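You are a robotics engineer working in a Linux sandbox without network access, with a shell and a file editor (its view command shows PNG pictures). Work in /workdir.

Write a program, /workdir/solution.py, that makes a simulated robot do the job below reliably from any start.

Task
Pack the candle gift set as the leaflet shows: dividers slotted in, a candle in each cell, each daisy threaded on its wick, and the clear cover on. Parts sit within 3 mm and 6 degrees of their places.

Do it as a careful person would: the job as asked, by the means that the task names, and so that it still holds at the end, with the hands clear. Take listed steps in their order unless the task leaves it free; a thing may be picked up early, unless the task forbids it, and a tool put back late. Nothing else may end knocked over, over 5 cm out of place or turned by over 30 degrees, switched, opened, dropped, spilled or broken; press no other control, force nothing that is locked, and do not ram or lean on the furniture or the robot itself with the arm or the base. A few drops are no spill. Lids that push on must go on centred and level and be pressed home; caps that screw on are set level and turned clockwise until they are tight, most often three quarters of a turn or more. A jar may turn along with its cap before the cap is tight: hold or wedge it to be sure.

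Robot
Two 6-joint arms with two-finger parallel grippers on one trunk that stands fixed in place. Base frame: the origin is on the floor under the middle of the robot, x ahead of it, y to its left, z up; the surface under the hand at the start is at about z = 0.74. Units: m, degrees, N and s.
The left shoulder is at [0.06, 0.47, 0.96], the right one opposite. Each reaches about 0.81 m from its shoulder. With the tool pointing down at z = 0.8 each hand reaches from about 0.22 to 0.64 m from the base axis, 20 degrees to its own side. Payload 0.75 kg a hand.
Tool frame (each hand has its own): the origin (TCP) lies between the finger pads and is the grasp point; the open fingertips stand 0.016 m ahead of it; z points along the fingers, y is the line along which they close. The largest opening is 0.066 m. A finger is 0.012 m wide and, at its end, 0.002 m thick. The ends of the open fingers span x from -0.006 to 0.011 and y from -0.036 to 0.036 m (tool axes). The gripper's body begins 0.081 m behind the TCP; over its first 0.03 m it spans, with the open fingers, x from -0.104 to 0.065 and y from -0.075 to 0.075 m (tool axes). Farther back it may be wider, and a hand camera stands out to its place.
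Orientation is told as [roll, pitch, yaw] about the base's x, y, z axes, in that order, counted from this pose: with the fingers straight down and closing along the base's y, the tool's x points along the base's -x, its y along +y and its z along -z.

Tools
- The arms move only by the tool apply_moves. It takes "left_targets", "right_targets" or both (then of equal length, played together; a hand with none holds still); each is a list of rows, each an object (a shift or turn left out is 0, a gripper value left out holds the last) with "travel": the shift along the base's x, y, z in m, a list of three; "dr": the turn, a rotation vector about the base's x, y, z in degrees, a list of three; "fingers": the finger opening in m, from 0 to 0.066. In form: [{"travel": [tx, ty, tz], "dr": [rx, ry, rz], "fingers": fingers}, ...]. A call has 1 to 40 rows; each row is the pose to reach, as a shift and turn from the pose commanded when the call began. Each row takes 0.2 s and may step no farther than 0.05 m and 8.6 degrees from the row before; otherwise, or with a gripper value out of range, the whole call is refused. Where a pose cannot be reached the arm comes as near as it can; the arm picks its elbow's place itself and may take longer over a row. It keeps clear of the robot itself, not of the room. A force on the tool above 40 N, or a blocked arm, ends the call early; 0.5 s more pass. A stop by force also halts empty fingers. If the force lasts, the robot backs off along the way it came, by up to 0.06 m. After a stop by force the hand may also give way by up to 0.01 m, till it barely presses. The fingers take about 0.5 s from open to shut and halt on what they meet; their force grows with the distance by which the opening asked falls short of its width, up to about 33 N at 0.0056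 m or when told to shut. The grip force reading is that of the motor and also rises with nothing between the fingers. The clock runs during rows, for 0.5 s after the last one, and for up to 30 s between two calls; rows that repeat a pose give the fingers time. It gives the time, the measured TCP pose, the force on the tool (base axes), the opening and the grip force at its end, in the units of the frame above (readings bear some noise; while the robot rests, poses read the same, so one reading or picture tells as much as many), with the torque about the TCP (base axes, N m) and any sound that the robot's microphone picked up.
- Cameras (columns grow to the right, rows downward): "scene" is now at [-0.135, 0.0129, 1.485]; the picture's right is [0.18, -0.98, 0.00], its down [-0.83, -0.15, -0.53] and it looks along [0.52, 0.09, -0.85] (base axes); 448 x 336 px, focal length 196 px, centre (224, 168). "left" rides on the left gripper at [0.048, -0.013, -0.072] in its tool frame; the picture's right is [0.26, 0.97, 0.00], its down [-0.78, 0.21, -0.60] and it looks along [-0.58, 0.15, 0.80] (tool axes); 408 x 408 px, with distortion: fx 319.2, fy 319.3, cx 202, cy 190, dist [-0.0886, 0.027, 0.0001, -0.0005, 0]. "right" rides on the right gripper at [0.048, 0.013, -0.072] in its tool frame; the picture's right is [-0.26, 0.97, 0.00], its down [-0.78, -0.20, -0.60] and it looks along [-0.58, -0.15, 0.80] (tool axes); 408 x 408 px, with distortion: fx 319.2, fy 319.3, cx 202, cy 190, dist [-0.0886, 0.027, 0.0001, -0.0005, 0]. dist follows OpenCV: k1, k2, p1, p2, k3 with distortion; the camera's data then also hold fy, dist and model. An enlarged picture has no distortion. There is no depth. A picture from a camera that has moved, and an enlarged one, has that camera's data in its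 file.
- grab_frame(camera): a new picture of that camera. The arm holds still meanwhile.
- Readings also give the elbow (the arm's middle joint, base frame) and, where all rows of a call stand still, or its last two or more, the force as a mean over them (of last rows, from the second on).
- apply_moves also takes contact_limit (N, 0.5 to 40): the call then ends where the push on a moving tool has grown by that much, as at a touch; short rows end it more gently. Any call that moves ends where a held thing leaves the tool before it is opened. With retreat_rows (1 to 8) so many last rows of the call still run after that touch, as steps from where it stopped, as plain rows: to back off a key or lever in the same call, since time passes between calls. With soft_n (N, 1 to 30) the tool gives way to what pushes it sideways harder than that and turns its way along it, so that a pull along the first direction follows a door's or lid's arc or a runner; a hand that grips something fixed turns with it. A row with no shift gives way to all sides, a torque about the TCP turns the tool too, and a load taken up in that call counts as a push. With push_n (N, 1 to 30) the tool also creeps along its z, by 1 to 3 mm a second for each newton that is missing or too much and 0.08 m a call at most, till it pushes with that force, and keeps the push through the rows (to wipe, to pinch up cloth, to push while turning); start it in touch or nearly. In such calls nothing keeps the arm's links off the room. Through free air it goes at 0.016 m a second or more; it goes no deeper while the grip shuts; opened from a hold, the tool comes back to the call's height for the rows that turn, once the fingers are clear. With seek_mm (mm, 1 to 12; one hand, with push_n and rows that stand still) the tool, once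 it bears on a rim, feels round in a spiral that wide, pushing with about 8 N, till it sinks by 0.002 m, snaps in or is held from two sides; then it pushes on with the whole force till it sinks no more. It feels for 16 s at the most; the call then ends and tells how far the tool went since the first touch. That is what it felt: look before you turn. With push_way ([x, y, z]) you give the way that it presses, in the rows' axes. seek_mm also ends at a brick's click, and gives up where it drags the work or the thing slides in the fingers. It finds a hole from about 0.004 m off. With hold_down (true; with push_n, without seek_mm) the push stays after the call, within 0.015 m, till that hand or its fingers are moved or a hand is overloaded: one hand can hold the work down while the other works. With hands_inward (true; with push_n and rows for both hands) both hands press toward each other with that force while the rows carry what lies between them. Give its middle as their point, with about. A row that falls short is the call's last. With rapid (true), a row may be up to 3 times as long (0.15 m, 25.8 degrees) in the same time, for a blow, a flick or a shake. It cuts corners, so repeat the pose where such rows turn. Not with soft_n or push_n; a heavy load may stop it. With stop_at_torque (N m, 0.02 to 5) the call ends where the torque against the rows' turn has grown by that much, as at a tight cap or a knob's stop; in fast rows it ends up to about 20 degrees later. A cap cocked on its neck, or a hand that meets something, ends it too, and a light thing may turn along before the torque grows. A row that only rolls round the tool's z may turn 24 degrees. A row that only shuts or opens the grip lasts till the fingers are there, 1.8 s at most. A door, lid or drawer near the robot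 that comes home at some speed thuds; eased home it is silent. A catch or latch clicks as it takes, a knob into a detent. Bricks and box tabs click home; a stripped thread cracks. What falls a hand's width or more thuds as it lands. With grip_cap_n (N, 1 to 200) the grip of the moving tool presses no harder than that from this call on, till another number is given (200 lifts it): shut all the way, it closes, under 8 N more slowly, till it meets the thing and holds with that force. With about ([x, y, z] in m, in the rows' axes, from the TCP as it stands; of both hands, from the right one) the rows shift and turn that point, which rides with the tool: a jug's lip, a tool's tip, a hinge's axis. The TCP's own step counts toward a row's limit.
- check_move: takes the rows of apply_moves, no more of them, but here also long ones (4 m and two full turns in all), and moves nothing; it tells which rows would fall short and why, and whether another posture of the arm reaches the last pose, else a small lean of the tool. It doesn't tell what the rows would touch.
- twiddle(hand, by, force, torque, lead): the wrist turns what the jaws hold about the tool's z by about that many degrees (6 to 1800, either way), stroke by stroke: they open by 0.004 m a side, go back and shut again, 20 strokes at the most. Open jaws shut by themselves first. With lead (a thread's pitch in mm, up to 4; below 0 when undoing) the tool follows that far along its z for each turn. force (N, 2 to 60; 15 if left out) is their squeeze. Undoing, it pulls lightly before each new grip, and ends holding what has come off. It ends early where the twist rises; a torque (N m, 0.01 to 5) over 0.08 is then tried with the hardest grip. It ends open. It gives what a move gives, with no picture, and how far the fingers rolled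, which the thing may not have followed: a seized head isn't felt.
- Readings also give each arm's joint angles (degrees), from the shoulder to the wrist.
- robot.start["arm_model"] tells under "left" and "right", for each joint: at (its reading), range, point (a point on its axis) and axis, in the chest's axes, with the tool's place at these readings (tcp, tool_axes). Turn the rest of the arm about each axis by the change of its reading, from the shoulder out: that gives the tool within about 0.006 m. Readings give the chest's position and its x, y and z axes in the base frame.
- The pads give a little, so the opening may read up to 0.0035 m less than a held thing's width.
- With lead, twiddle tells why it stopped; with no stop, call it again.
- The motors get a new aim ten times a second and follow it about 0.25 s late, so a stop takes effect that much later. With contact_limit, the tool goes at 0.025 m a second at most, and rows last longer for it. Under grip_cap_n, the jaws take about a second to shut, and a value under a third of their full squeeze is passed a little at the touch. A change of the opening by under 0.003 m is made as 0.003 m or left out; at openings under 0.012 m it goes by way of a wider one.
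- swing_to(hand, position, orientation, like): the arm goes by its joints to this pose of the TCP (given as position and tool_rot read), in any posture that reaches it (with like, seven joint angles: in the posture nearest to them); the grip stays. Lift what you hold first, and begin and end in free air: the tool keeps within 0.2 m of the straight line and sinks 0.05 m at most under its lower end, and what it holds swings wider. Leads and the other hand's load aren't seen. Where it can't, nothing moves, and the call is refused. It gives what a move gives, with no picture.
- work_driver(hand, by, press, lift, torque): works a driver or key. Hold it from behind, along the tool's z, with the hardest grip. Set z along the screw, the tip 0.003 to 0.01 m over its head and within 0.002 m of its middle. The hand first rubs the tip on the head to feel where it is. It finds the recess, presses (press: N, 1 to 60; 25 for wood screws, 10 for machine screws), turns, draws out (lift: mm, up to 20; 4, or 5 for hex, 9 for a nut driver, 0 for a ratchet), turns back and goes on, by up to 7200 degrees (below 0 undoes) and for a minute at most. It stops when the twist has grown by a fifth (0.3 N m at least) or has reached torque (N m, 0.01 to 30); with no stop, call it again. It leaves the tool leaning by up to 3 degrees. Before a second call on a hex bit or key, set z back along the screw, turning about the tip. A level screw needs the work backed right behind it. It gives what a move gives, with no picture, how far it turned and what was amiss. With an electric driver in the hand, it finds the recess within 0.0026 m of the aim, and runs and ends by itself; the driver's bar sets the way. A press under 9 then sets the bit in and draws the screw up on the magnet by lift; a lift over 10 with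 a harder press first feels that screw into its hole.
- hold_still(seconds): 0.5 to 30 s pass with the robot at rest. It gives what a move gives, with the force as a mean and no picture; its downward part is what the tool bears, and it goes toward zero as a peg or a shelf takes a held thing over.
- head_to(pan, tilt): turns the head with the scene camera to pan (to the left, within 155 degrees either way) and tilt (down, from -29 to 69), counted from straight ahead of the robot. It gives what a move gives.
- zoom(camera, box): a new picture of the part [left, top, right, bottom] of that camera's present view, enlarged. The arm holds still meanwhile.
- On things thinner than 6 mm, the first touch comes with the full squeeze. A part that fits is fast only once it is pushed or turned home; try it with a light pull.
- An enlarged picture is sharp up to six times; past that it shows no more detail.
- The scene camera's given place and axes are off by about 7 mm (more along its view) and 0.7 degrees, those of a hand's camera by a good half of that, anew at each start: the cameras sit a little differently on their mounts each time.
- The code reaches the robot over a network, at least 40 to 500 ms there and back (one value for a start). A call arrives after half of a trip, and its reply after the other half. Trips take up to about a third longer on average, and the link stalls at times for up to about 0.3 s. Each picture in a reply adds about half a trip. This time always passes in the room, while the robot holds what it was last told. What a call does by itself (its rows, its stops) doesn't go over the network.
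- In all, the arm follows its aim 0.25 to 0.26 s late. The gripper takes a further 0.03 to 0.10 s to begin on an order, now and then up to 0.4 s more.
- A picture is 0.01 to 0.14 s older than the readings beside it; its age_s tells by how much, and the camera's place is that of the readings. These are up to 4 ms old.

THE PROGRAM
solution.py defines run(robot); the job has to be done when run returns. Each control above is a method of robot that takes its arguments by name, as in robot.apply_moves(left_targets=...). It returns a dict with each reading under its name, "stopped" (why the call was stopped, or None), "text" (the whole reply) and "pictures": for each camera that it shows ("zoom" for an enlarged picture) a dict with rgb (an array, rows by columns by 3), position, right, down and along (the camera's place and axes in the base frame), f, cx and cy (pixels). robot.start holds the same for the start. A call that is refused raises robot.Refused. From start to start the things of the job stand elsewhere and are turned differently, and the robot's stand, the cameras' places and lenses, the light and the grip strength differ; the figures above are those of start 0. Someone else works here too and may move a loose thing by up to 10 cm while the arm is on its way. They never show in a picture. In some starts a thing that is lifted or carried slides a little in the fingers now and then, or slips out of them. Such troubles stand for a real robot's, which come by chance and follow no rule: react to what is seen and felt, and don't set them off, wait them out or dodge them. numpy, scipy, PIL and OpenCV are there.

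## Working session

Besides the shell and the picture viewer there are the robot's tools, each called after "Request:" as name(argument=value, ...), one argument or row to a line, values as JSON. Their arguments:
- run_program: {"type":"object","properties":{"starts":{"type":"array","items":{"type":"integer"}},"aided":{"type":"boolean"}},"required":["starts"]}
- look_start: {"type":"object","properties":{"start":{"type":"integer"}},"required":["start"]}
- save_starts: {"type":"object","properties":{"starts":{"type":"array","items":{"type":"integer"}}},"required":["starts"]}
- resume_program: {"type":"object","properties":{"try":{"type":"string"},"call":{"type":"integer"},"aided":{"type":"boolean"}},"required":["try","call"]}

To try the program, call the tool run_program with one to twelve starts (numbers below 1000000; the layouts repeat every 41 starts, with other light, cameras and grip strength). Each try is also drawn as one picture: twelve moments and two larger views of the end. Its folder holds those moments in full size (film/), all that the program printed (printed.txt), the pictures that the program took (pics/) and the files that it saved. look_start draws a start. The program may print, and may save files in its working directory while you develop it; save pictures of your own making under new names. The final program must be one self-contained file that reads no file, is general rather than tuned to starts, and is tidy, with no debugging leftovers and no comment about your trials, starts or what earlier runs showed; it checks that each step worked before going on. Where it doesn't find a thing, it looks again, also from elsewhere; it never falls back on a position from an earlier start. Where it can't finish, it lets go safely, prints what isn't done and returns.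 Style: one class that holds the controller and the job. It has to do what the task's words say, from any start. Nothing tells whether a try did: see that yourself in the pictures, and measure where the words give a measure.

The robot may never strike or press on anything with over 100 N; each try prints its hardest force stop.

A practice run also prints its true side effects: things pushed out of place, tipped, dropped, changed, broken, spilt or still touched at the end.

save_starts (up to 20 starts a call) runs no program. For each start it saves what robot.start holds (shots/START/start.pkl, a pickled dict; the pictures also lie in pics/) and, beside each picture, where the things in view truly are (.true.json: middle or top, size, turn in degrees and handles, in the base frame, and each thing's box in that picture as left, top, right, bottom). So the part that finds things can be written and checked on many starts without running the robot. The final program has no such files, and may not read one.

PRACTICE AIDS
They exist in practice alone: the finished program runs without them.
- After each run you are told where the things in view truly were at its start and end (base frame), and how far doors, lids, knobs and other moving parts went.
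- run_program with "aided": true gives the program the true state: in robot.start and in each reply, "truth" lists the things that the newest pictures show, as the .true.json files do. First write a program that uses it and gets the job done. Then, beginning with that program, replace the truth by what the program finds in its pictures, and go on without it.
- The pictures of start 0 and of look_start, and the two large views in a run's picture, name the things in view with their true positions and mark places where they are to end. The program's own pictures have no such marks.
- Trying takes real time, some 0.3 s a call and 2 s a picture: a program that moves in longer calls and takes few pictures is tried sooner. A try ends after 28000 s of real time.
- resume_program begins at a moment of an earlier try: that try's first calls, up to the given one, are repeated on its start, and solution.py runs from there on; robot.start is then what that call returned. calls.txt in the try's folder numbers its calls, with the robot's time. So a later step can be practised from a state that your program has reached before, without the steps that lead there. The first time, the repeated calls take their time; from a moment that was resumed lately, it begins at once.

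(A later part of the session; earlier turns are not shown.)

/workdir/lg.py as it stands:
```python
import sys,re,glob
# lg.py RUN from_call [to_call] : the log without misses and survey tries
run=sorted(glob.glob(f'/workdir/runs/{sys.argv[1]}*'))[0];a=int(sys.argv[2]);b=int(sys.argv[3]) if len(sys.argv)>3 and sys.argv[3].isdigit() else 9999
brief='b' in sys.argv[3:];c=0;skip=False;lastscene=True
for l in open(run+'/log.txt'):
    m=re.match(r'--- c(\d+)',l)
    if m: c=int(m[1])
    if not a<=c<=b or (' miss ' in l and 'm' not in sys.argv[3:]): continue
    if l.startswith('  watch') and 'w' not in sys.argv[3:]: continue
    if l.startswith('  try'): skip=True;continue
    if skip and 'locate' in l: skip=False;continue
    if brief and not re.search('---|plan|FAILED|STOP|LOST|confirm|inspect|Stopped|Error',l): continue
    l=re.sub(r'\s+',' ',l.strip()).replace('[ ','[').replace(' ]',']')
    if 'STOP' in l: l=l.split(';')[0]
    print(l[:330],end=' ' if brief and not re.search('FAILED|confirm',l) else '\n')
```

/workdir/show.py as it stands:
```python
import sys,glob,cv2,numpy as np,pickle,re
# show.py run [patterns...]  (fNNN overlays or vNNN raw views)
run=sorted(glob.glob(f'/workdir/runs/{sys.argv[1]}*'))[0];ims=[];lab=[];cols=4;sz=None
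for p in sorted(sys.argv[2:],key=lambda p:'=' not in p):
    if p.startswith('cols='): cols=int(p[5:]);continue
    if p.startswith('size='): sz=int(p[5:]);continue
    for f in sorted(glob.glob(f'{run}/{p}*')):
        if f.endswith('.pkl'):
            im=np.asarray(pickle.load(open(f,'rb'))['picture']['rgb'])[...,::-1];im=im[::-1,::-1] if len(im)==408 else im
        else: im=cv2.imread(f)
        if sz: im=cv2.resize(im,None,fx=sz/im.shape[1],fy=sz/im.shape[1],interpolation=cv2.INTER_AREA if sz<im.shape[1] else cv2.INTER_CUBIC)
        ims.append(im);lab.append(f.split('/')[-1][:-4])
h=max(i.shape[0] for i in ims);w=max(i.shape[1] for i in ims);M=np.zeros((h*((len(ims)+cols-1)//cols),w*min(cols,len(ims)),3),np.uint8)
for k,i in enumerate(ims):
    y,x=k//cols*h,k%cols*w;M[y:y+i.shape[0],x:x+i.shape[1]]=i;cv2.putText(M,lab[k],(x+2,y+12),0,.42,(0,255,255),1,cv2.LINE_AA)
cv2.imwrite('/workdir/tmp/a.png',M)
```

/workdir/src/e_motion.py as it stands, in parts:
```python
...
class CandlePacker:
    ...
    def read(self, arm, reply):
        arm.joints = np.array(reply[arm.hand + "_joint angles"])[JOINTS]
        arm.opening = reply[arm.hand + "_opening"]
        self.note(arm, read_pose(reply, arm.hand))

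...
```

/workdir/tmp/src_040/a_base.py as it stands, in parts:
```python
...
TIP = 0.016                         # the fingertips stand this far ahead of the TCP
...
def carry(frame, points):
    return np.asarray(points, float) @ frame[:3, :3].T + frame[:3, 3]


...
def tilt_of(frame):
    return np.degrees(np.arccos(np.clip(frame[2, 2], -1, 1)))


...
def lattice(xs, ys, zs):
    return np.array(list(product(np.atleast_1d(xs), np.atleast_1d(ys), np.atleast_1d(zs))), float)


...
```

```bash
cd /workdir && python3 lg.py 042_start14 505 900 | cut -c1-260 | head -70; python3 show.py 042_start14 'f*_v209_*' 'f*_v210_*' 'f*_v211_*' v211 v212 cols=4 size=340
```

```text
--- c538 t777
plan daisy orange left direct [-60. 171. -1.] 0
v240 locate 0.45 42 [-0.79 -8.24 -0.21] [-0.01 0. 0.]
v241 locate 0.40 36 [-6.36 5.43 -0.06] [0.01 -0.01 -0.]
v242 locate 0.27 32 [51.9 14.38 -0.1] [-0. 0.01 0.05]
FAILED daisy orange 0
v243 tray 0.87 598 [0.01 -0.09 0.05] [-0.02 -0.07 0.]
inspect candle ivory inf
surveyed t798 co.ri(-78, 384) da.or(-60, 169) da.pi(-4, 246) ca.iv(-48, 208)T80 lack 0 0 0
survey cpu 33
--- c573 t798
plan candle ivory left relay [-48. 208. 11.] 80
v271 locate 0.38 38 [18.79 2.13 -6.12] [0.55 -52.39 15.03]
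v272 locate 0.32 38 [5.28 3.23 47.95] [-43.64 25.94 19.26]
FAILED candle ivory 1
v273 tray 0.89 687 [-0.01 -0.02 0.08] [-0.02 -0.07 0.01]
surveyed t851 co.ri(-78, 384) da.or(-60, 169) da.pi(-4, 246) ca.iv(-49, 209)T80 lack 0 0 0
survey cpu 25
--- c606 t851
plan candle ivory left relay [-49. 209. 13.] 81
v301 locate 0.25 27 [19.87 3.04 -4.86] [19.56 31.6 25.97]
v302 locate 0.37 40 [-2.58 24.58 29.18] [-24.71 31.25 22.17]
FAILED candle ivory 2
v303 tray 0.88 684 [-0.01 -0.01 0.1] [-0.01 -0.08 -0.]
surveyed t896 co.ri(-78, 384) da.or(-60, 169) da.pi(-4, 246) ca.iv(-48, 211)T71 lack 0 0 0
survey cpu 35
--- c639 t896
plan candle ivory left relay [-48. 211. 6.] 71
v331 locate 0.51 51 [-4.57 -3.96 -3.49] [-2.98 -34.85 -11.67]
v332 locate 0.56 60 [-0.95 -6.92 6.54] [-3.04 -5.44 -8.95]
v333 locate 0.39 41 [3.07 -3.82 7.64] [-12.96 -11.73 0.04]
v334 locate 0.28 35 [-9.3 24.59 27.78] [-14.69 125.69 6.32]
FAILED candle ivory 3
v335 tray 0.88 687 [-0.01 0.01 0.1] [-0.01 -0.07 0.]
surveyed t957 co.ri(-78, 384) da.or(-60, 169) da.pi(-4, 246) ca.iv(-47, 217)T79 lack 0 0 0
survey cpu 36
--- c676 t957
FAILED candle ivory 4
v363 tray 0.88 685 [0.02 0. 0.08] [-0.01 -0.07 -0.]
surveyed t957 co.ri(-78, 384) da.or(-60, 169) da.pi(-4, 246) ca.iv(-47, 217)T78 lack 0 0 0
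survey cpu 27
--- c704 t957
FAILED candle ivory 5
v391 tray 0.88 685 [-0.01 0. 0.09] [-0.01 -0.07 0.]
surveyed t957 co.ri(-78, 384) da.or(-60, 169) da.pi(-4, 246) ca.iv(-47, 216)T78 lack 0 0 0
survey cpu 25
--- c732 t957
FAILED candle ivory 6
v419 tray 0.88 685 [0. -0. 0.09] [-0.01 -0.07 -0.]
surveyed t957 co.ri(-78, 384) da.or(-60, 169) da.pi(-4, 246) ca.iv(-46, 222)T71 lack 0 0 0
survey cpu 35
--- c760 t957
FAILED candle ivory 7
v447 tray 0.88 686 [0. 0. 0.09] [-0.01 -0.07 -0.]
surveyed t957 co.ri(-78, 384) da.or(-60, 169) da.pi(-4, 246) ca.iv(-50, 208)T81 lack 0 0 0
survey cpu 26
DAISY STAGE FAILED a candle could not be brought to its place
END t957
```

View /workdir/tmp/a.png

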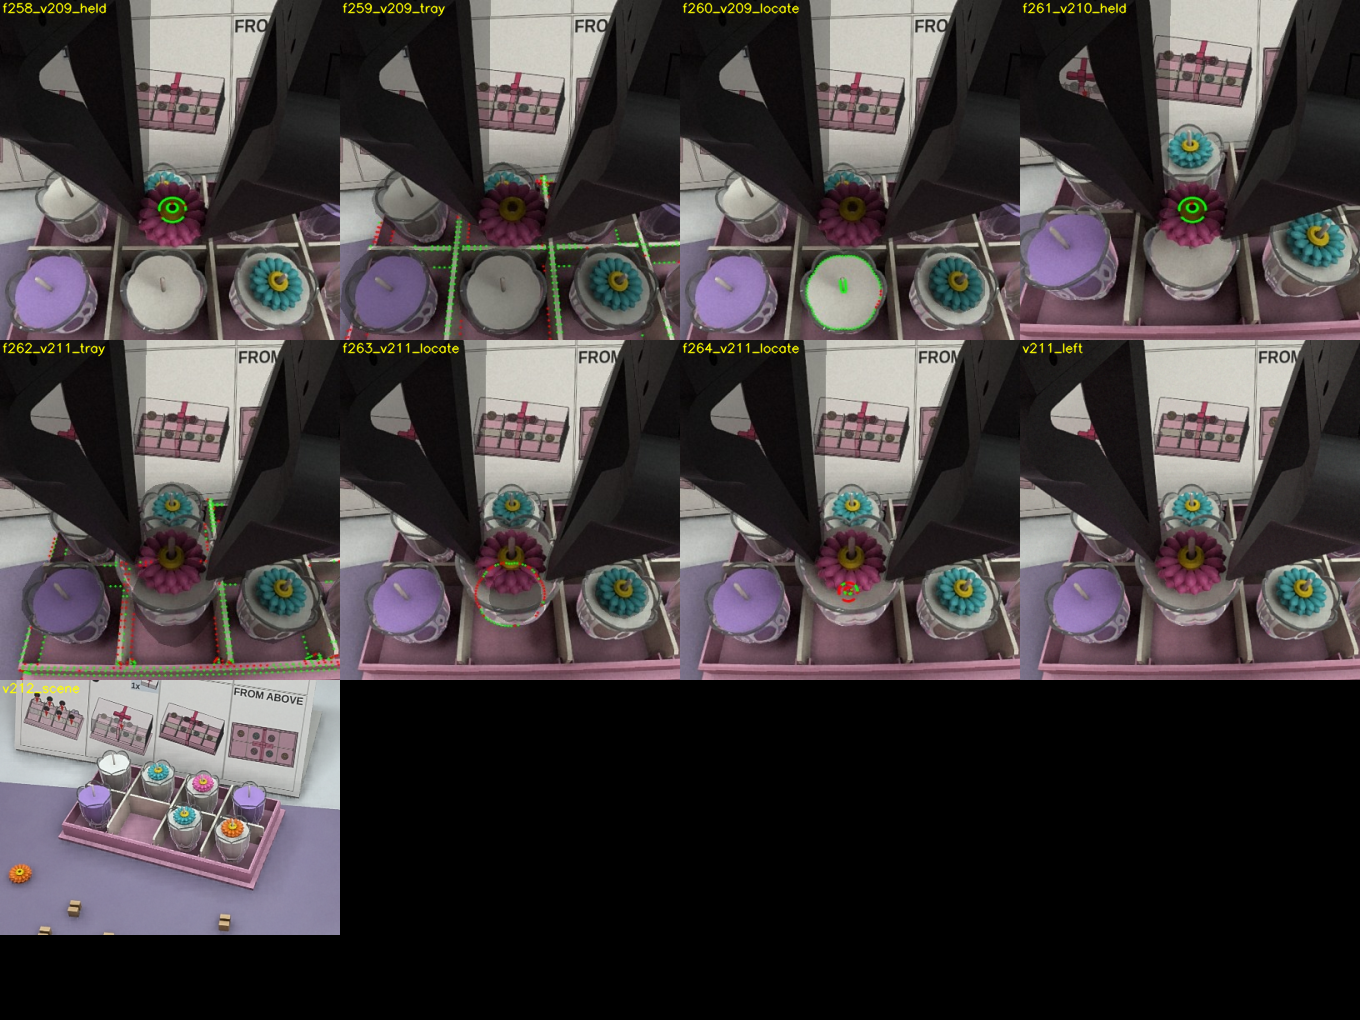

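```bash
cd /workdir && sed -n 500,515p runs/042_start14/calls.txt; grep -n "STOP\|SHORT" runs/042_start14/log.txt | cut -c1-300; python3 - <<'EOF'
exec(open('load.py').read())
for n in (209,210,211):
    d=pickle.load(open(f'runs/042_start14/v{n}_left.pkl','rb'));print(n,d['call'],carry(inv(d['tray']),d['tool'][:3,3])*1e3,d['opening'],[(t['name'][:12],(carry(inv(d['tray']),t['centre'])*1e3).round(1),t['tilt']) for t in d['truth'] if norm(carry(inv(d['tray']),t['centre'])[:2]-(-.031,.031))<.03])
EOF
python3 show.py 042_start14 v211 cols=1 size=900
```

```text
500 762.2 s apply_moves
501 764.4 s apply_moves
502 766.5 s apply_moves
503 766.6 s grab_frame
504 768.0 s apply_moves
505 769.4 s apply_moves
506 770.7 s apply_moves
507 772.1 s apply_moves
508 772.1 s grab_frame
509 775.8 s apply_moves
510 776.6 s swing_to
511 776.6 s zoom
512 777.2 s zoom
513 777.3 s zoom
514 777.4 s zoom
515 780.5 s zoom
208:   STOP call 242 stopped in row 5 (left hand): the held thing left the tool; the commanded pose is now the measured one | [('left_opening', 0.0), ('left_grip_force', 17.7), ('right_opening', 0.0658), ('right_grip_force', 0.0)]
209 499 [-13.27  24.76 121.94] 0.026 [('ivory tulip ', array([-34.4,  38.6,  38. ]), 0), ('pink wax dai', array([-20. ,  33.5, 110. ]), 1)]
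210 503 [-29.6   29.96  96.4 ] 0.026 [('ivory tulip ', array([-35.5,  38.9,  38.2]), 0), ('pink wax dai', array([-35.5,  38.9,  84.2]), 2)]
211 508 [-32.4   31.18 119.79] 0.0295 [('ivory tulip ', array([-38.8,  40.2,  85.2]), 2), ('pink wax dai', array([-39.8,  40. , 104.2]), 2)]
```

View /workdir/tmp/a.png

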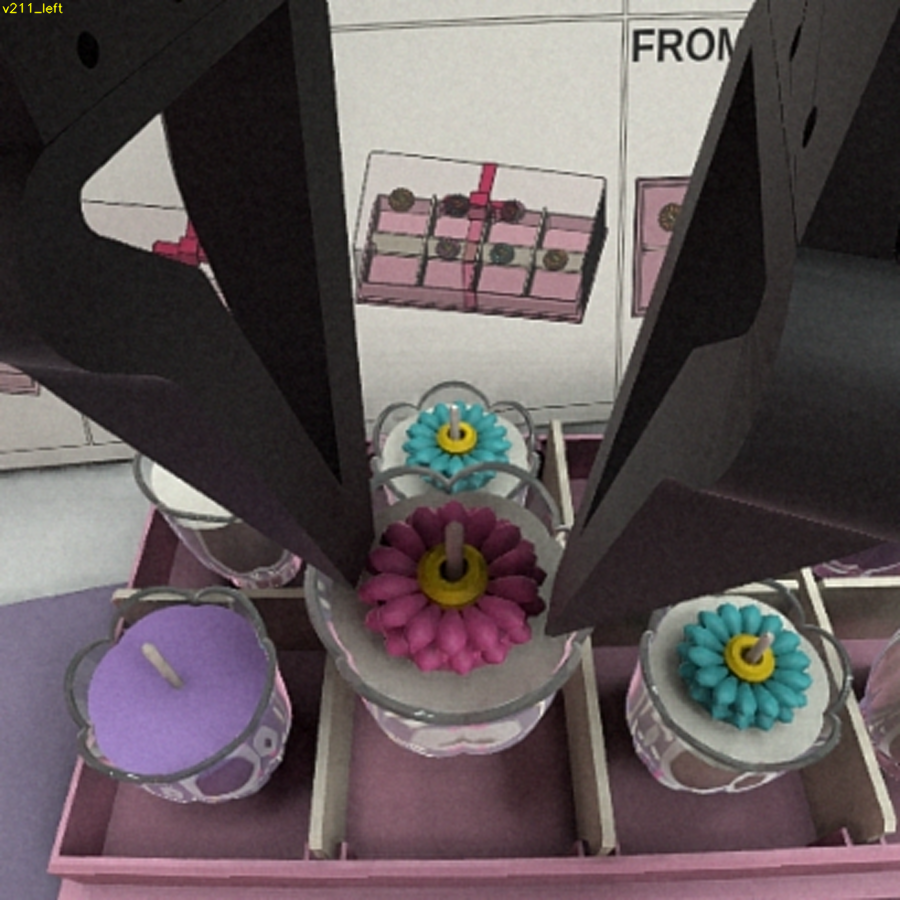

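```bash
cd /workdir && cat > an34.py <<'EOF'
exec(open('load.py').read())
import re
num=lambda s:np.array(s.split(),float)
R=[]
for run in sorted(glob.glob('runs/042_*')+glob.glob('runs/040_*')):
    for blk in open(run+'/log.txt').read().split('--- ')[1:]:
        if 'plan daisy' not in blk or 'direct' not in blk or 'confirm' not in blk or 'seated' not in blk: continue
        a,b=blk.rsplit('seated',1);vg=re.findall(r'v(\d+) held',a)[-1];vc=re.findall(r'v(\d+) tray',b)[0]
        g,c=(pickle.load(open(glob.glob(f'{run}/v{n}_*.pkl')[0],'rb')) for n in (vg,vc))
        lined=num(re.findall(r'lined \[(.*?)\]',a)[-1]);seat=num(re.findall(r'\[(.*?)\]',b)[0])
        zs=g['tool'][2,3]*1e3-(25+lined[2]-seat[2]);lean=180-tilt_of(g['tool'])
        T=[t for t in g['truth'] if 'daisy' in t['name'] and norm(np.array(t['centre'])-carry(g['tool'],(0,0,.012)))<.03]
        dz=(T[0]['centre'][2]-.807)*1e3-(25+lined[2]) if T else np.nan
        tip=carry(g['tool'],lattice((-.003,.007),0,TIP))[:,2].min()*1e3-(25+lined[2]-seat[2])-803.1
        R.append((lean,seat[2],dz,tip,c['tool'][2,3]*1e3-zs-20-30*np.cos(np.radians(lean)),c['opening']*1e3,norm((g['tool'][:3,3]-(.06,.47*(1 if g['hand']=='left' else -1),0))[:2])*1e3))
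        if R[-1][4]<-4 or R[-1][5]<60: print(run,vc,np.round(R[-1],1))
R=np.array(R);print(len(R),'lean seat true-est tip resid opening range');print(np.nanmean(R,0),np.nanstd(R,0),np.nanmin(R,0),np.nanmax(R,0),sep='\n')
print(np.sort(R[:,3])[:20],np.sort(R[:,4])[:20])
EOF
python3 an34.py
```

```text
runs/040_start0 187 [ 14.5   9.6   1.5  10.2  -7.   65.5 632.4]
runs/040_start0 192 [ 20.4   9.6   1.    9.8  -5.4  65.5 632.4]
runs/040_start11 176 [ 13.9   7.5   0.8   8.4  -5.6  65.9 612.7]
runs/040_start11 180 [ 22.2   7.    2.9  10.6  -6.1  65.9 637.6]
runs/040_start11 184 [ 22.2   8.5   2.8  11.9  -5.9  65.9 596.2]
runs/040_start11 188 [ 33.1   9.8   1.3  11.9  -6.4  65.9 597.7]
runs/040_start12 229 [  0.5   8.8   1.3  10.5  -4.5  65.6 526.2]
runs/040_start13 171 [  0.4   9.9   2.9  13.1  -5.5  65.8 583.6]
runs/040_start14 190 [ 25.3  12.1   3.8  16.3  -5.2  65.8 575.2]
runs/040_start17 229 [ 14.    7.9   1.1   9.2  -7.9  65.8 609.6]
runs/040_start17 233 [ 21.2   8.3   1.1  10.1  -4.1  66.1 643.2]
runs/040_start17 237 [  9.2   7.7   1.2   8.   -5.5  66.1 600.1]
runs/040_start17 241 [ 30.2   7.8   0.7   7.3  -4.9  66.1 598.9]
runs/040_start17 245 [  2.2   7.1   2.1   8.2  -5.7  65.8 557.6]
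runs/040_start18 178 [  9.1   7.    2.6   9.3  -4.3  65.9 576.7]
runs/040_start18 182 [  0.6   8.    1.2   9.3  -5.2  65.9 528.7]
runs/040_start2 170 [  0.6   7.9   1.2   8.7  -4.2  65.9 465.6]
runs/040_start4 218 [ 32.8   8.3   0.5   8.8  -4.2  65.8 701.3]
runs/040_start4 222 [ 14.8   7.6   2.    9.4  -5.4  66.  592.2]
runs/040_start4 226 [  0.6   7.2   1.5   8.5  -5.   66.  541.2]
runs/040_start4 238 [  0.7   9.    1.9   9.3  -5.2  65.8 535.8]
runs/040_start6 193 [  1.    9.6   nan  11.7  -6.   66.  557.2]
runs/040_start6 201 [  0.7   8.3   1.2   9.3  -4.2  66.  516.8]
runs/040_start6 205 [ 26.9   7.7   1.5  10.   -5.4  66.  533.1]
runs/040_start9 219 [ 33.    8.    1.2   9.8  -9.   65.9 695. ]
runs/040_start9 223 [ 22.    9.    1.8  11.   -4.6  65.9 569.2]
runs/042_start14 195 [ 32.4   8.7   0.4   8.7  -4.2  66.  591.8]
runs/042_start14 211 [  1.9   6.9   1.2   8.   -7.7  29.5 548.3]
runs/042_start17 242 [ 32.1   8.6  -0.3   8.1  -6.4  65.8 640.4]
runs/042_start17 269 [  8.9   7.7  -0.1   7.9  -5.9  65.8 572.5]
runs/042_start4 226 [ 13.6   7.7   1.3   8.7  -4.7  66.  592.1]
runs/042_start4 230 [  0.4   7.6   0.8   6.8  -4.8  65.5 541.1]
runs/042_start4 246 [ 33.8   7.9   nan   9.1  -7.6  65.8 700.7]
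runs/042_start42 224 [  8.2   8.8   1.7  10.   -5.1  66.  562.5]
runs/042_start44 222 [ 26.    7.6   1.2   7.8  -4.5  65.9 599.8]
runs/042_start44 226 [ 14.    8.5   1.8  10.5  -7.1  66.  609.6]
runs/042_start44 242 [  0.4   8.9   3.5  12.4  -4.1  65.9 545.9]
runs/042_start46 207 [  0.6   8.3   2.2  10.8  -5.8  66.1 513.9]
runs/042_start48 176 [ 13.8   8.3   nan   9.4  -5.5  65.7 587.1]
runs/042_start48 180 [ 26.9   8.2   0.5   9.7  -5.2  65.9 590. ]
runs/042_start48 199 [  1.7   7.7   1.2   8.6  -4.6  65.9 526.9]
runs/042_start49 216 [ 27.1   7.4   1.1   8.1  -4.6  65.9 586.4]
runs/042_start49 235 [  1.    8.    0.8   8.8  -4.3  65.9 528.2]
runs/042_start51 230 [ 19.7   8.7   0.5   8.8  -4.7  65.9 614.6]
runs/042_start51 234 [ 21.7   8.5   0.4   9.7  -6.   65.6 629.4]
runs/042_start56 201 [  1.5   8.8   1.4  10.5  -6.7  65.8 533. ]
runs/042_start60 276 [ 13.9   8.    1.2   8.7  -5.3  65.8 629.3]
runs/042_start60 280 [ 26.8   9.4   0.6  10.8  -7.2  65.8 644.8]
runs/042_start60 284 [  8.1   8.9   1.1   9.2  -4.1  66.  602.4]
runs/042_start60 299 [  0.3   7.9   1.2   8.1  -4.4  65.8 575.4]
runs/042_start9 161 [ 33.9   9.1   0.1  10.   -6.   65.9 692.9]
143 lean seat true-est tip resid opening range
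[  8.99   8.37   1.55   9.96  -3.39  65.65 559.38]
[10.46  0.92  0.88  1.75  1.9   3.04 48.87]
[  0.08   5.9   -0.4    6.81  -8.97  29.5  433.21]
[ 33.89  12.1    4.2   16.41   0.77  66.1  701.3 ]
[6.81 6.87 6.94 7.04 7.27 7.4  7.53 7.6  7.62 7.64 7.82 7.88 7.95 7.96 7.99 8.01 8.05 8.11 8.11 8.12] [-8.97 -7.91 -7.69 -7.58 -7.19 -7.11 -6.97 -6.67 -6.45 -6.35 -6.05 -6.02 -5.97 -5.96 -5.91 -5.9  -5.84 -5.71 -5.63 -5.55]
```

```bash
cd /workdir; ls; wc -l src/*.py; cat src/g_job.py
```

```text
an1.py
an10.py
an11.py
an12.py
an13.py
an14.py
an15.py
an16.py
an17.py
an18.py
an19.py
an2.py
an20.py
an21.py
an22.py
an23.py
an24.py
an25.py
an26.py
an27.py
an28.py
an29.py
an3.py
an30.py
an31.py
an32.py
an33.py
an34.py
an4.py
an5.py
an6.py
an7.py
an8.py
an9.py
build.py
cal1.py
dev
ends.py
fing.py
geo.py
geo1.py
geo2.py
geo3.py
kin.py
lg.py
lib0.py
load.py
mont.py
pics
pk.py
plot.py
runs
score.py
shots
show.py
solution.py
src
start0
t14.py
t15.py
t16.py
t17.py
t18.py
tmp
vis.py
  327 src/a_base.py
  297 src/b_models.py
  140 src/c_arms.py
  144 src/d_room.py
  240 src/e_motion.py
  239 src/f_find.py
  275 src/g_job.py
 1662 total

    # ------------------------------------------------------------------------ picking up

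    def put_pose(self, arm, thing, grasp, end, strict=True):
        kind = KINDS[thing.kind]
        tools = [twisted(shifted(end, max(kind.release, 0) * UP), spin) @ grasp for spin in kind.spins]
        return best_pose(arm, tools, kind.loose, self.obstacles(thing), kind.hover, strict)

    def plan(self, arms, thing, start, end):
        """The best arm and grasp to take a thing from one pose to another; flat grasps are for fallen things."""
        kind, points, plans = KINDS[thing.kind], self.obstacles(thing), []
        for arm, grasp in product(arms, kind.grasps):
            put = (tilt_of(grasp) > 130 or tilt_of(start) > 10) and self.put_pose(arm, thing, grasp, end)
            pick = put and best_pose(arm, [twisted(start, spin) @ grasp for spin in kind.spins], kind.opening, points, 0.045)
            if pick:
                plans.append(Bag(arm=arm, thing=thing, grasp=inv(start) @ pick.tool, end=end, tools=[pick.tool, put.tool],
                                 merit=pick.merit + put.merit - 4e-5 * (180 - tilt_of(grasp))))
        return max(plans, key=lambda plan: plan.merit, default=None)

    def free_spots(self, thing, arms):
        """Free places on the board that the arms reach, the best first and well apart."""
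        spots = carry(self.board, lattice(np.arange(-0.195, 0.07, 0.015), np.arange(-0.375, 0.38, 0.015), 0))
        room = norm(spots[:, None, :2] - self.obstacles(thing)[:, :2], axis=2).min(1)
        ranges = np.array([norm(spots - arm.shoulder, axis=1) for arm in arms])
        merit = np.minimum(room, 0.045) - 0.3 * np.abs(ranges - np.clip(ranges, 0.5, 0.6)).sum(0) - 0.01 * ranges.max(0)
        chosen = []
        for k in np.argsort(-merit):
            if room[k] > 0.028 and self.ground(spots[k]) == BOARD and all(norm(spots[k] - spot) > 0.03 for spot in chosen):
                chosen.append(spots[k])
        return [pose(spot) for spot in chosen[:8]]

    def relay(self, thing, end):
        """A plan to set a thing down within reach of its place, or else upright, or else so that it can be stood up."""
        fetchers = sorted(self.arms, key=lambda arm: norm(thing.pose[:3, 3] - arm.shoulder))
        placer = min(self.arms, key=lambda arm: norm(end[:3, 3] - arm.shoulder))
        for fetcher in fetchers if thing.kind in ("candle", "daisy") else ():
            for spot in self.free_spots(thing, (fetcher, placer)):
                plan = self.plan([fetcher], thing, thing.pose, spot)
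                if plan and self.plan([placer], thing, spot, end):
                    return plan
            spots = self.free_spots(thing, [fetcher]) if tilt_of(thing.pose) > 10 else []
            for spot in spots:
                if plan := self.plan([fetcher], thing, thing.pose, spot):
                    return plan
            for spot, swing in product(spots[:3], (0, 30, -30, 60, -60)) if thing.kind == "candle" else ():
                rest = shifted(lying(heading(fetcher.shoulder - spot[:3, 3]) + swing), spot[:3, 3])
                plan = self.plan([fetcher], thing, thing.pose, rest)
                if plan and self.plan([fetcher], thing, rest, spot):
                    return plan
        return None

    def holds(self, arm):
        """Whether the hand still holds its thing; one that has slipped out is forgotten."""
        if arm.held and not KINDS[arm.held.kind].widths[0] < arm.opening < KINDS[arm.held.kind].widths[1]:
            self.trace("LOST", arm, arm.tool)
            arm.held = None
        return arm.held is not None

    def withdraw(self, arm, opening):
        self.grip(arm, opening)
        self.straight(arm, shifted(arm.tool, 0.02 * UP))
        self.straight(arm, raised(arm, stepped(arm.tool, (0, 0, -0.03, 0, 0, 0)), 0), fingers=WIDE)

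    def size_up(self, plan):
        """Look at a thing from just short of the grasp; gives the plan for it as it truly lies, or None."""
        arm, thing, kind = plan.arm, plan.thing, KINDS[plan.thing.kind]
        self.park(self.other(arm))
        for _ in range(3):
            before, middle = thing.pose, carry(thing.pose, kind.middle)
            if not (plan and self.travel(arm, raised(arm, stepped(before @ plan.grasp, (0, 0, -0.05, 0, 0, 0)), 0), WIDE)):
                break
            if not (self.locate([self.look(arm, middle, kind.radius)], thing, 0.005) or self.locate([self.look(arm)], thing, 0.015)):
                break
            thing.pose = untwisted(thing.pose, before) if len(kind.spins) > 2 else thing.pose
            if norm(carry(thing.pose, kind.middle) - middle) < 0.006 and norm(step_between(before, thing.pose)[3:]) < 8:
                return plan
            plan = self.plan([arm], thing, thing.pose, plan.end)
        return None

    def pick(self, plan):
        """Take a thing and lift it."""
        arm, thing, kind = plan.arm, plan.thing, KINDS[plan.thing.kind]
        tool = thing.pose @ plan.grasp
        arrived = self.straight(arm, tool, 0.012, kind.opening) and norm((arm.tool - tool)[:3, 3]) < 0.007
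        self.trace("at grasp", arm, tool)
        if arrived:
            self.grip(arm, 0, grip_cap_n=kind.force)
            self.trace("gripped", arm, tool)
            thing.in_hand, thing.source, arm.held = inv(arm.tool) @ thing.pose, thing.pose, thing
            thing.in_hand[1, 3] -= carry(thing.in_hand, plan.grasp[:3, 3])[1]
        if not self.holds(arm):
            self.withdraw(arm, kind.opening)
            return False
        self.straight(arm, shifted(arm.tool, 0.03 * UP))
        self.trace("lifted", arm, shifted(tool, 0.03 * UP))
        return self.holds(arm)

    # ------------------------------------------------------------------------ putting down

    def sight(self, arm, end, goal):
        """Bring the held thing over its place, and look at both."""
        thing, kind = arm.held, KINDS[arm.held.kind]
        put = self.put_pose(arm, thing, inv(thing.in_hand), end, False)
        if put is None:
            return False
        hover = shifted(put.tool, kind.hover * UP)
        if goal and goal.base:      # the wick has to show beside the daisy
            hover = raised(arm, shifted(put.tool, end[:3, 3] - carry(put.tool, (0.018, 0, 0.068))), 0)
        if not (self.travel(arm, hover) and self.holds(arm)):
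            return False
        self.trace("hover", arm, hover)
        view = self.look(arm)
        if goal is None:
            self.locate_held(arm, [view])
            return True
        if not goal.base:
            seen, views = self.locate_tray(view), self.side_views(arm, goal)
            return (seen or any(side.sure for side in views)) and self.locate_held(arm, [view] + views)
        if not self.locate_held(arm, [view]):
            return False
        self.locate_tray(view)
        return self.misplacement(goal.base.thing, self.place_of(goal.base), [view]) < 0.006

    def side_views(self, arm, goal):
        """The hand's own camera sees too little of a divider or of the cover."""
        return self.watch([self.other(arm)], arm.tool) if goal and goal.colour in ("card", "ribbon") else []

    def line_up(self, arm, end, goal):
        """Hold the thing just above its place, and look whether it is truly there."""
        thing, kind = arm.held, KINDS[arm.held.kind]
        tolerance = kind.tolerance if goal or thing.colour == "card" else 0.003
        for _ in range(4):
            gate = shifted(matching(end, thing), kind.gate * UP)
            if not (self.approach(arm, gate @ inv(thing.in_hand), thing.in_hand[:3, 3], tolerance) and self.holds(arm)):
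                return False
            self.trace("gate", arm, gate @ inv(thing.in_hand))
            self.locate_held(arm, [self.look(arm)] + self.side_views(arm, goal))
            miss = step_between(gate, thing.pose)
            self.trace("lined", (miss * [1e3, 1e3, 1e3, 1, 1, 1]).round(1))
            if np.abs(miss[:2]).max() < tolerance + 0.0007 and norm(miss[3:5]) < 2.5:
                return True
        return False

    def deliver(self, arm, end, goal=None):
        """Put the held thing in its goal, or down on the board, and tell whether it was let go."""
        thing, kind = arm.held, KINDS[arm.held.kind]
        if not self.sight(arm, end, goal):
            return False
        end, release = (self.place_of(goal), kind.release) if goal else (end, min(kind.release, 0))
        if not self.line_up(arm, end, goal):
            return False
        if (depth := (thing.pose - end)[2, 3] - release) > 0.0015:
            self.sink(arm, depth)
        if not self.holds(arm):
            return False
        self.trace("sunk", arm, shifted(arm.tool, (end - thing.pose)[:3, 3]))
        if views := self.side_views(arm, goal):
            self.locate_held(arm, [self.look(arm)] + views)
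        proud = (carry(thing.pose, kind.cloud) - carry(matching(end, thing), kind.cloud))[:, 2].max()
        self.trace("seated", (step_between(matching(end, thing), thing.pose) * [1e3, 1e3, 1e3, 1, 1, 1]).round(1))
        if proud > max(release, 0) + kind.proud:
            self.straight(arm, shifted(arm.tool, kind.hover * UP))
            return False
        arm.held = None
        self.withdraw(arm, kind.loose)
        return True

    def put_back(self, arm):
        """Set the held thing down where it was taken from: by sight, or else by the arm's readings alone."""
        if self.holds(arm) and not self.deliver(arm, arm.held.source) and self.holds(arm):
            thing, kind = arm.held, KINDS[arm.held.kind]
            tool = thing.source @ inv(thing.in_hand)
            self.travel(arm, shifted(tool, 0.03 * UP))
            self.straight(arm, tool, 0.008)
            arm.held = None
            self.withdraw(arm, kind.loose)

    def confirm(self, arm, goal, thing, slack=0.0):
        """Look at a thing in its place, and count it as packed if it sits well there.

        Where a threaded daisy is off its cell's middle, its candle has to be set right again.
        """
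        view = self.look(arm)
        self.locate_tray(view)
        if goal.base:
            thing.pose = matching(self.place_of(goal), thing)
            self.misplacement(goal.base.thing, self.place_of(goal.base), [view])
        miss = self.misplacement(thing, self.place_of(goal), [view] + self.side_views(arm, goal))
        self.trace("confirm", round(miss * 1e3, 1), (step_between(matching(self.tray @ goal.place, thing), thing.pose) * [1e3, 1e3, 1e3, 1, 1, 1]).round(1))
        if miss < min(KINDS[goal.kind].within + slack, 0.0028):
            goal.thing = thing
            if goal.base and norm((thing.pose - self.tray @ goal.place)[:2, 3]) > 0.0026:
                goal.base.thing = None
        return goal.thing is thing

    # ------------------------------------------------------------------------ the whole job

    def choose(self, goal):
        """A plan that takes a thing to a goal or to a spot from which it can get there, or that clears the place."""
        end = self.place_of(goal)
        things = [thing for thing in self.near(end, goal.kind, 0.04) if not self.packed(thing)] or [
            thing for thing in self.things if (thing.kind, thing.colour) == (goal.kind, goal.colour) and not self.packed(thing)]
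        things.sort(key=lambda thing: (tilt_of(thing.pose) > 10, norm((thing.pose - end)[:3, 3])))
        shift = goal.tries // 2 % max(len(things), 1)
        for thing in things[shift:] + things[:shift]:
            if plan := thing.colour == goal.colour and self.plan(self.arms, thing, thing.pose, end):
                return plan, True
            if plan := self.relay(thing, end):
                return plan, False
        return None, False

    def carry_out(self, plan, goal):
        """Take a thing to its goal or, without one, to the plan's spot, and tell whether that worked."""
        arm, thing = plan.arm, plan.thing
        self.trace("plan", thing.kind, thing.colour, arm.hand, "direct" if goal else "relay", grid_of(self.board, thing.pose[:3, 3]), round(tilt_of(thing.pose)))
        if not (plan := self.size_up(plan)):
            return False
        if goal and norm((thing.pose - plan.end)[:3, 3]) < 0.005 and self.confirm(arm, goal, thing):
            return True
        if not self.pick(plan):
            return False
        for attempt in range(4):
            if self.deliver(arm, self.place_of(goal) if goal else plan.end, goal):
                return not goal or self.confirm(arm, goal, thing, 0.0002 * goal.tries)
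            if not self.holds(arm):
                return False
            if attempt == 1:
                self.find_tray()
        self.put_back(arm)
        return False

    def pack(self, kinds):
        """Bring all things of some kinds to their places, in the leaflet's order."""
        self.survey()
        while goals := [goal for goal in self.goals if goal.kind in kinds and not goal.thing]:
            goal = min((goal for goal in goals if goal.kind == goals[0].kind), key=lambda goal: goal.tries)
            self.moves += 1
            if goal.tries >= TRIES or self.moves > MOVES:
                raise RuntimeError(f"a {goal.kind} could not be brought to its place")
            self.trace("move")
            plan, direct = self.choose(goal)
            if not (plan and self.carry_out(plan, goal if direct else None)):
                self.trace("FAILED", goal.kind, goal.colour, goal.tries)
                goal.tries += 1
                if plan:
                    plan.arm.failures += plan.tools
                self.survey()

    def prepare(self):
        for arm in self.arms:
            self.swing(arm, self.rest_pose(arm))
        self.find_board()
        for arm in self.arms:
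            self.learn_arm(arm)
            self.park(arm)

    def run(self):
        try:
            self.prepare()
            for stage in range(2, len(KINDS) + 1):
                self.pack(list(KINDS)[:stage])
        except (RuntimeError, self.robot.Refused) as trouble:
            print("Stopped:", trouble)
        for arm in self.arms if self.board is not None else ():
            try:
                self.put_back(arm)
                self.park(arm)
            except self.robot.Refused as trouble:
                print(f"The {arm.hand} hand could not be taken clear:", trouble)
        undone = [f"{goal.colour} {goal.kind}" for goal in self.goals if not goal.thing]
        print("Not packed: " + ", ".join(undone)[:60] if undone else "The gift set is packed.")


def run(robot):
    CandlePacker(robot).run()
```

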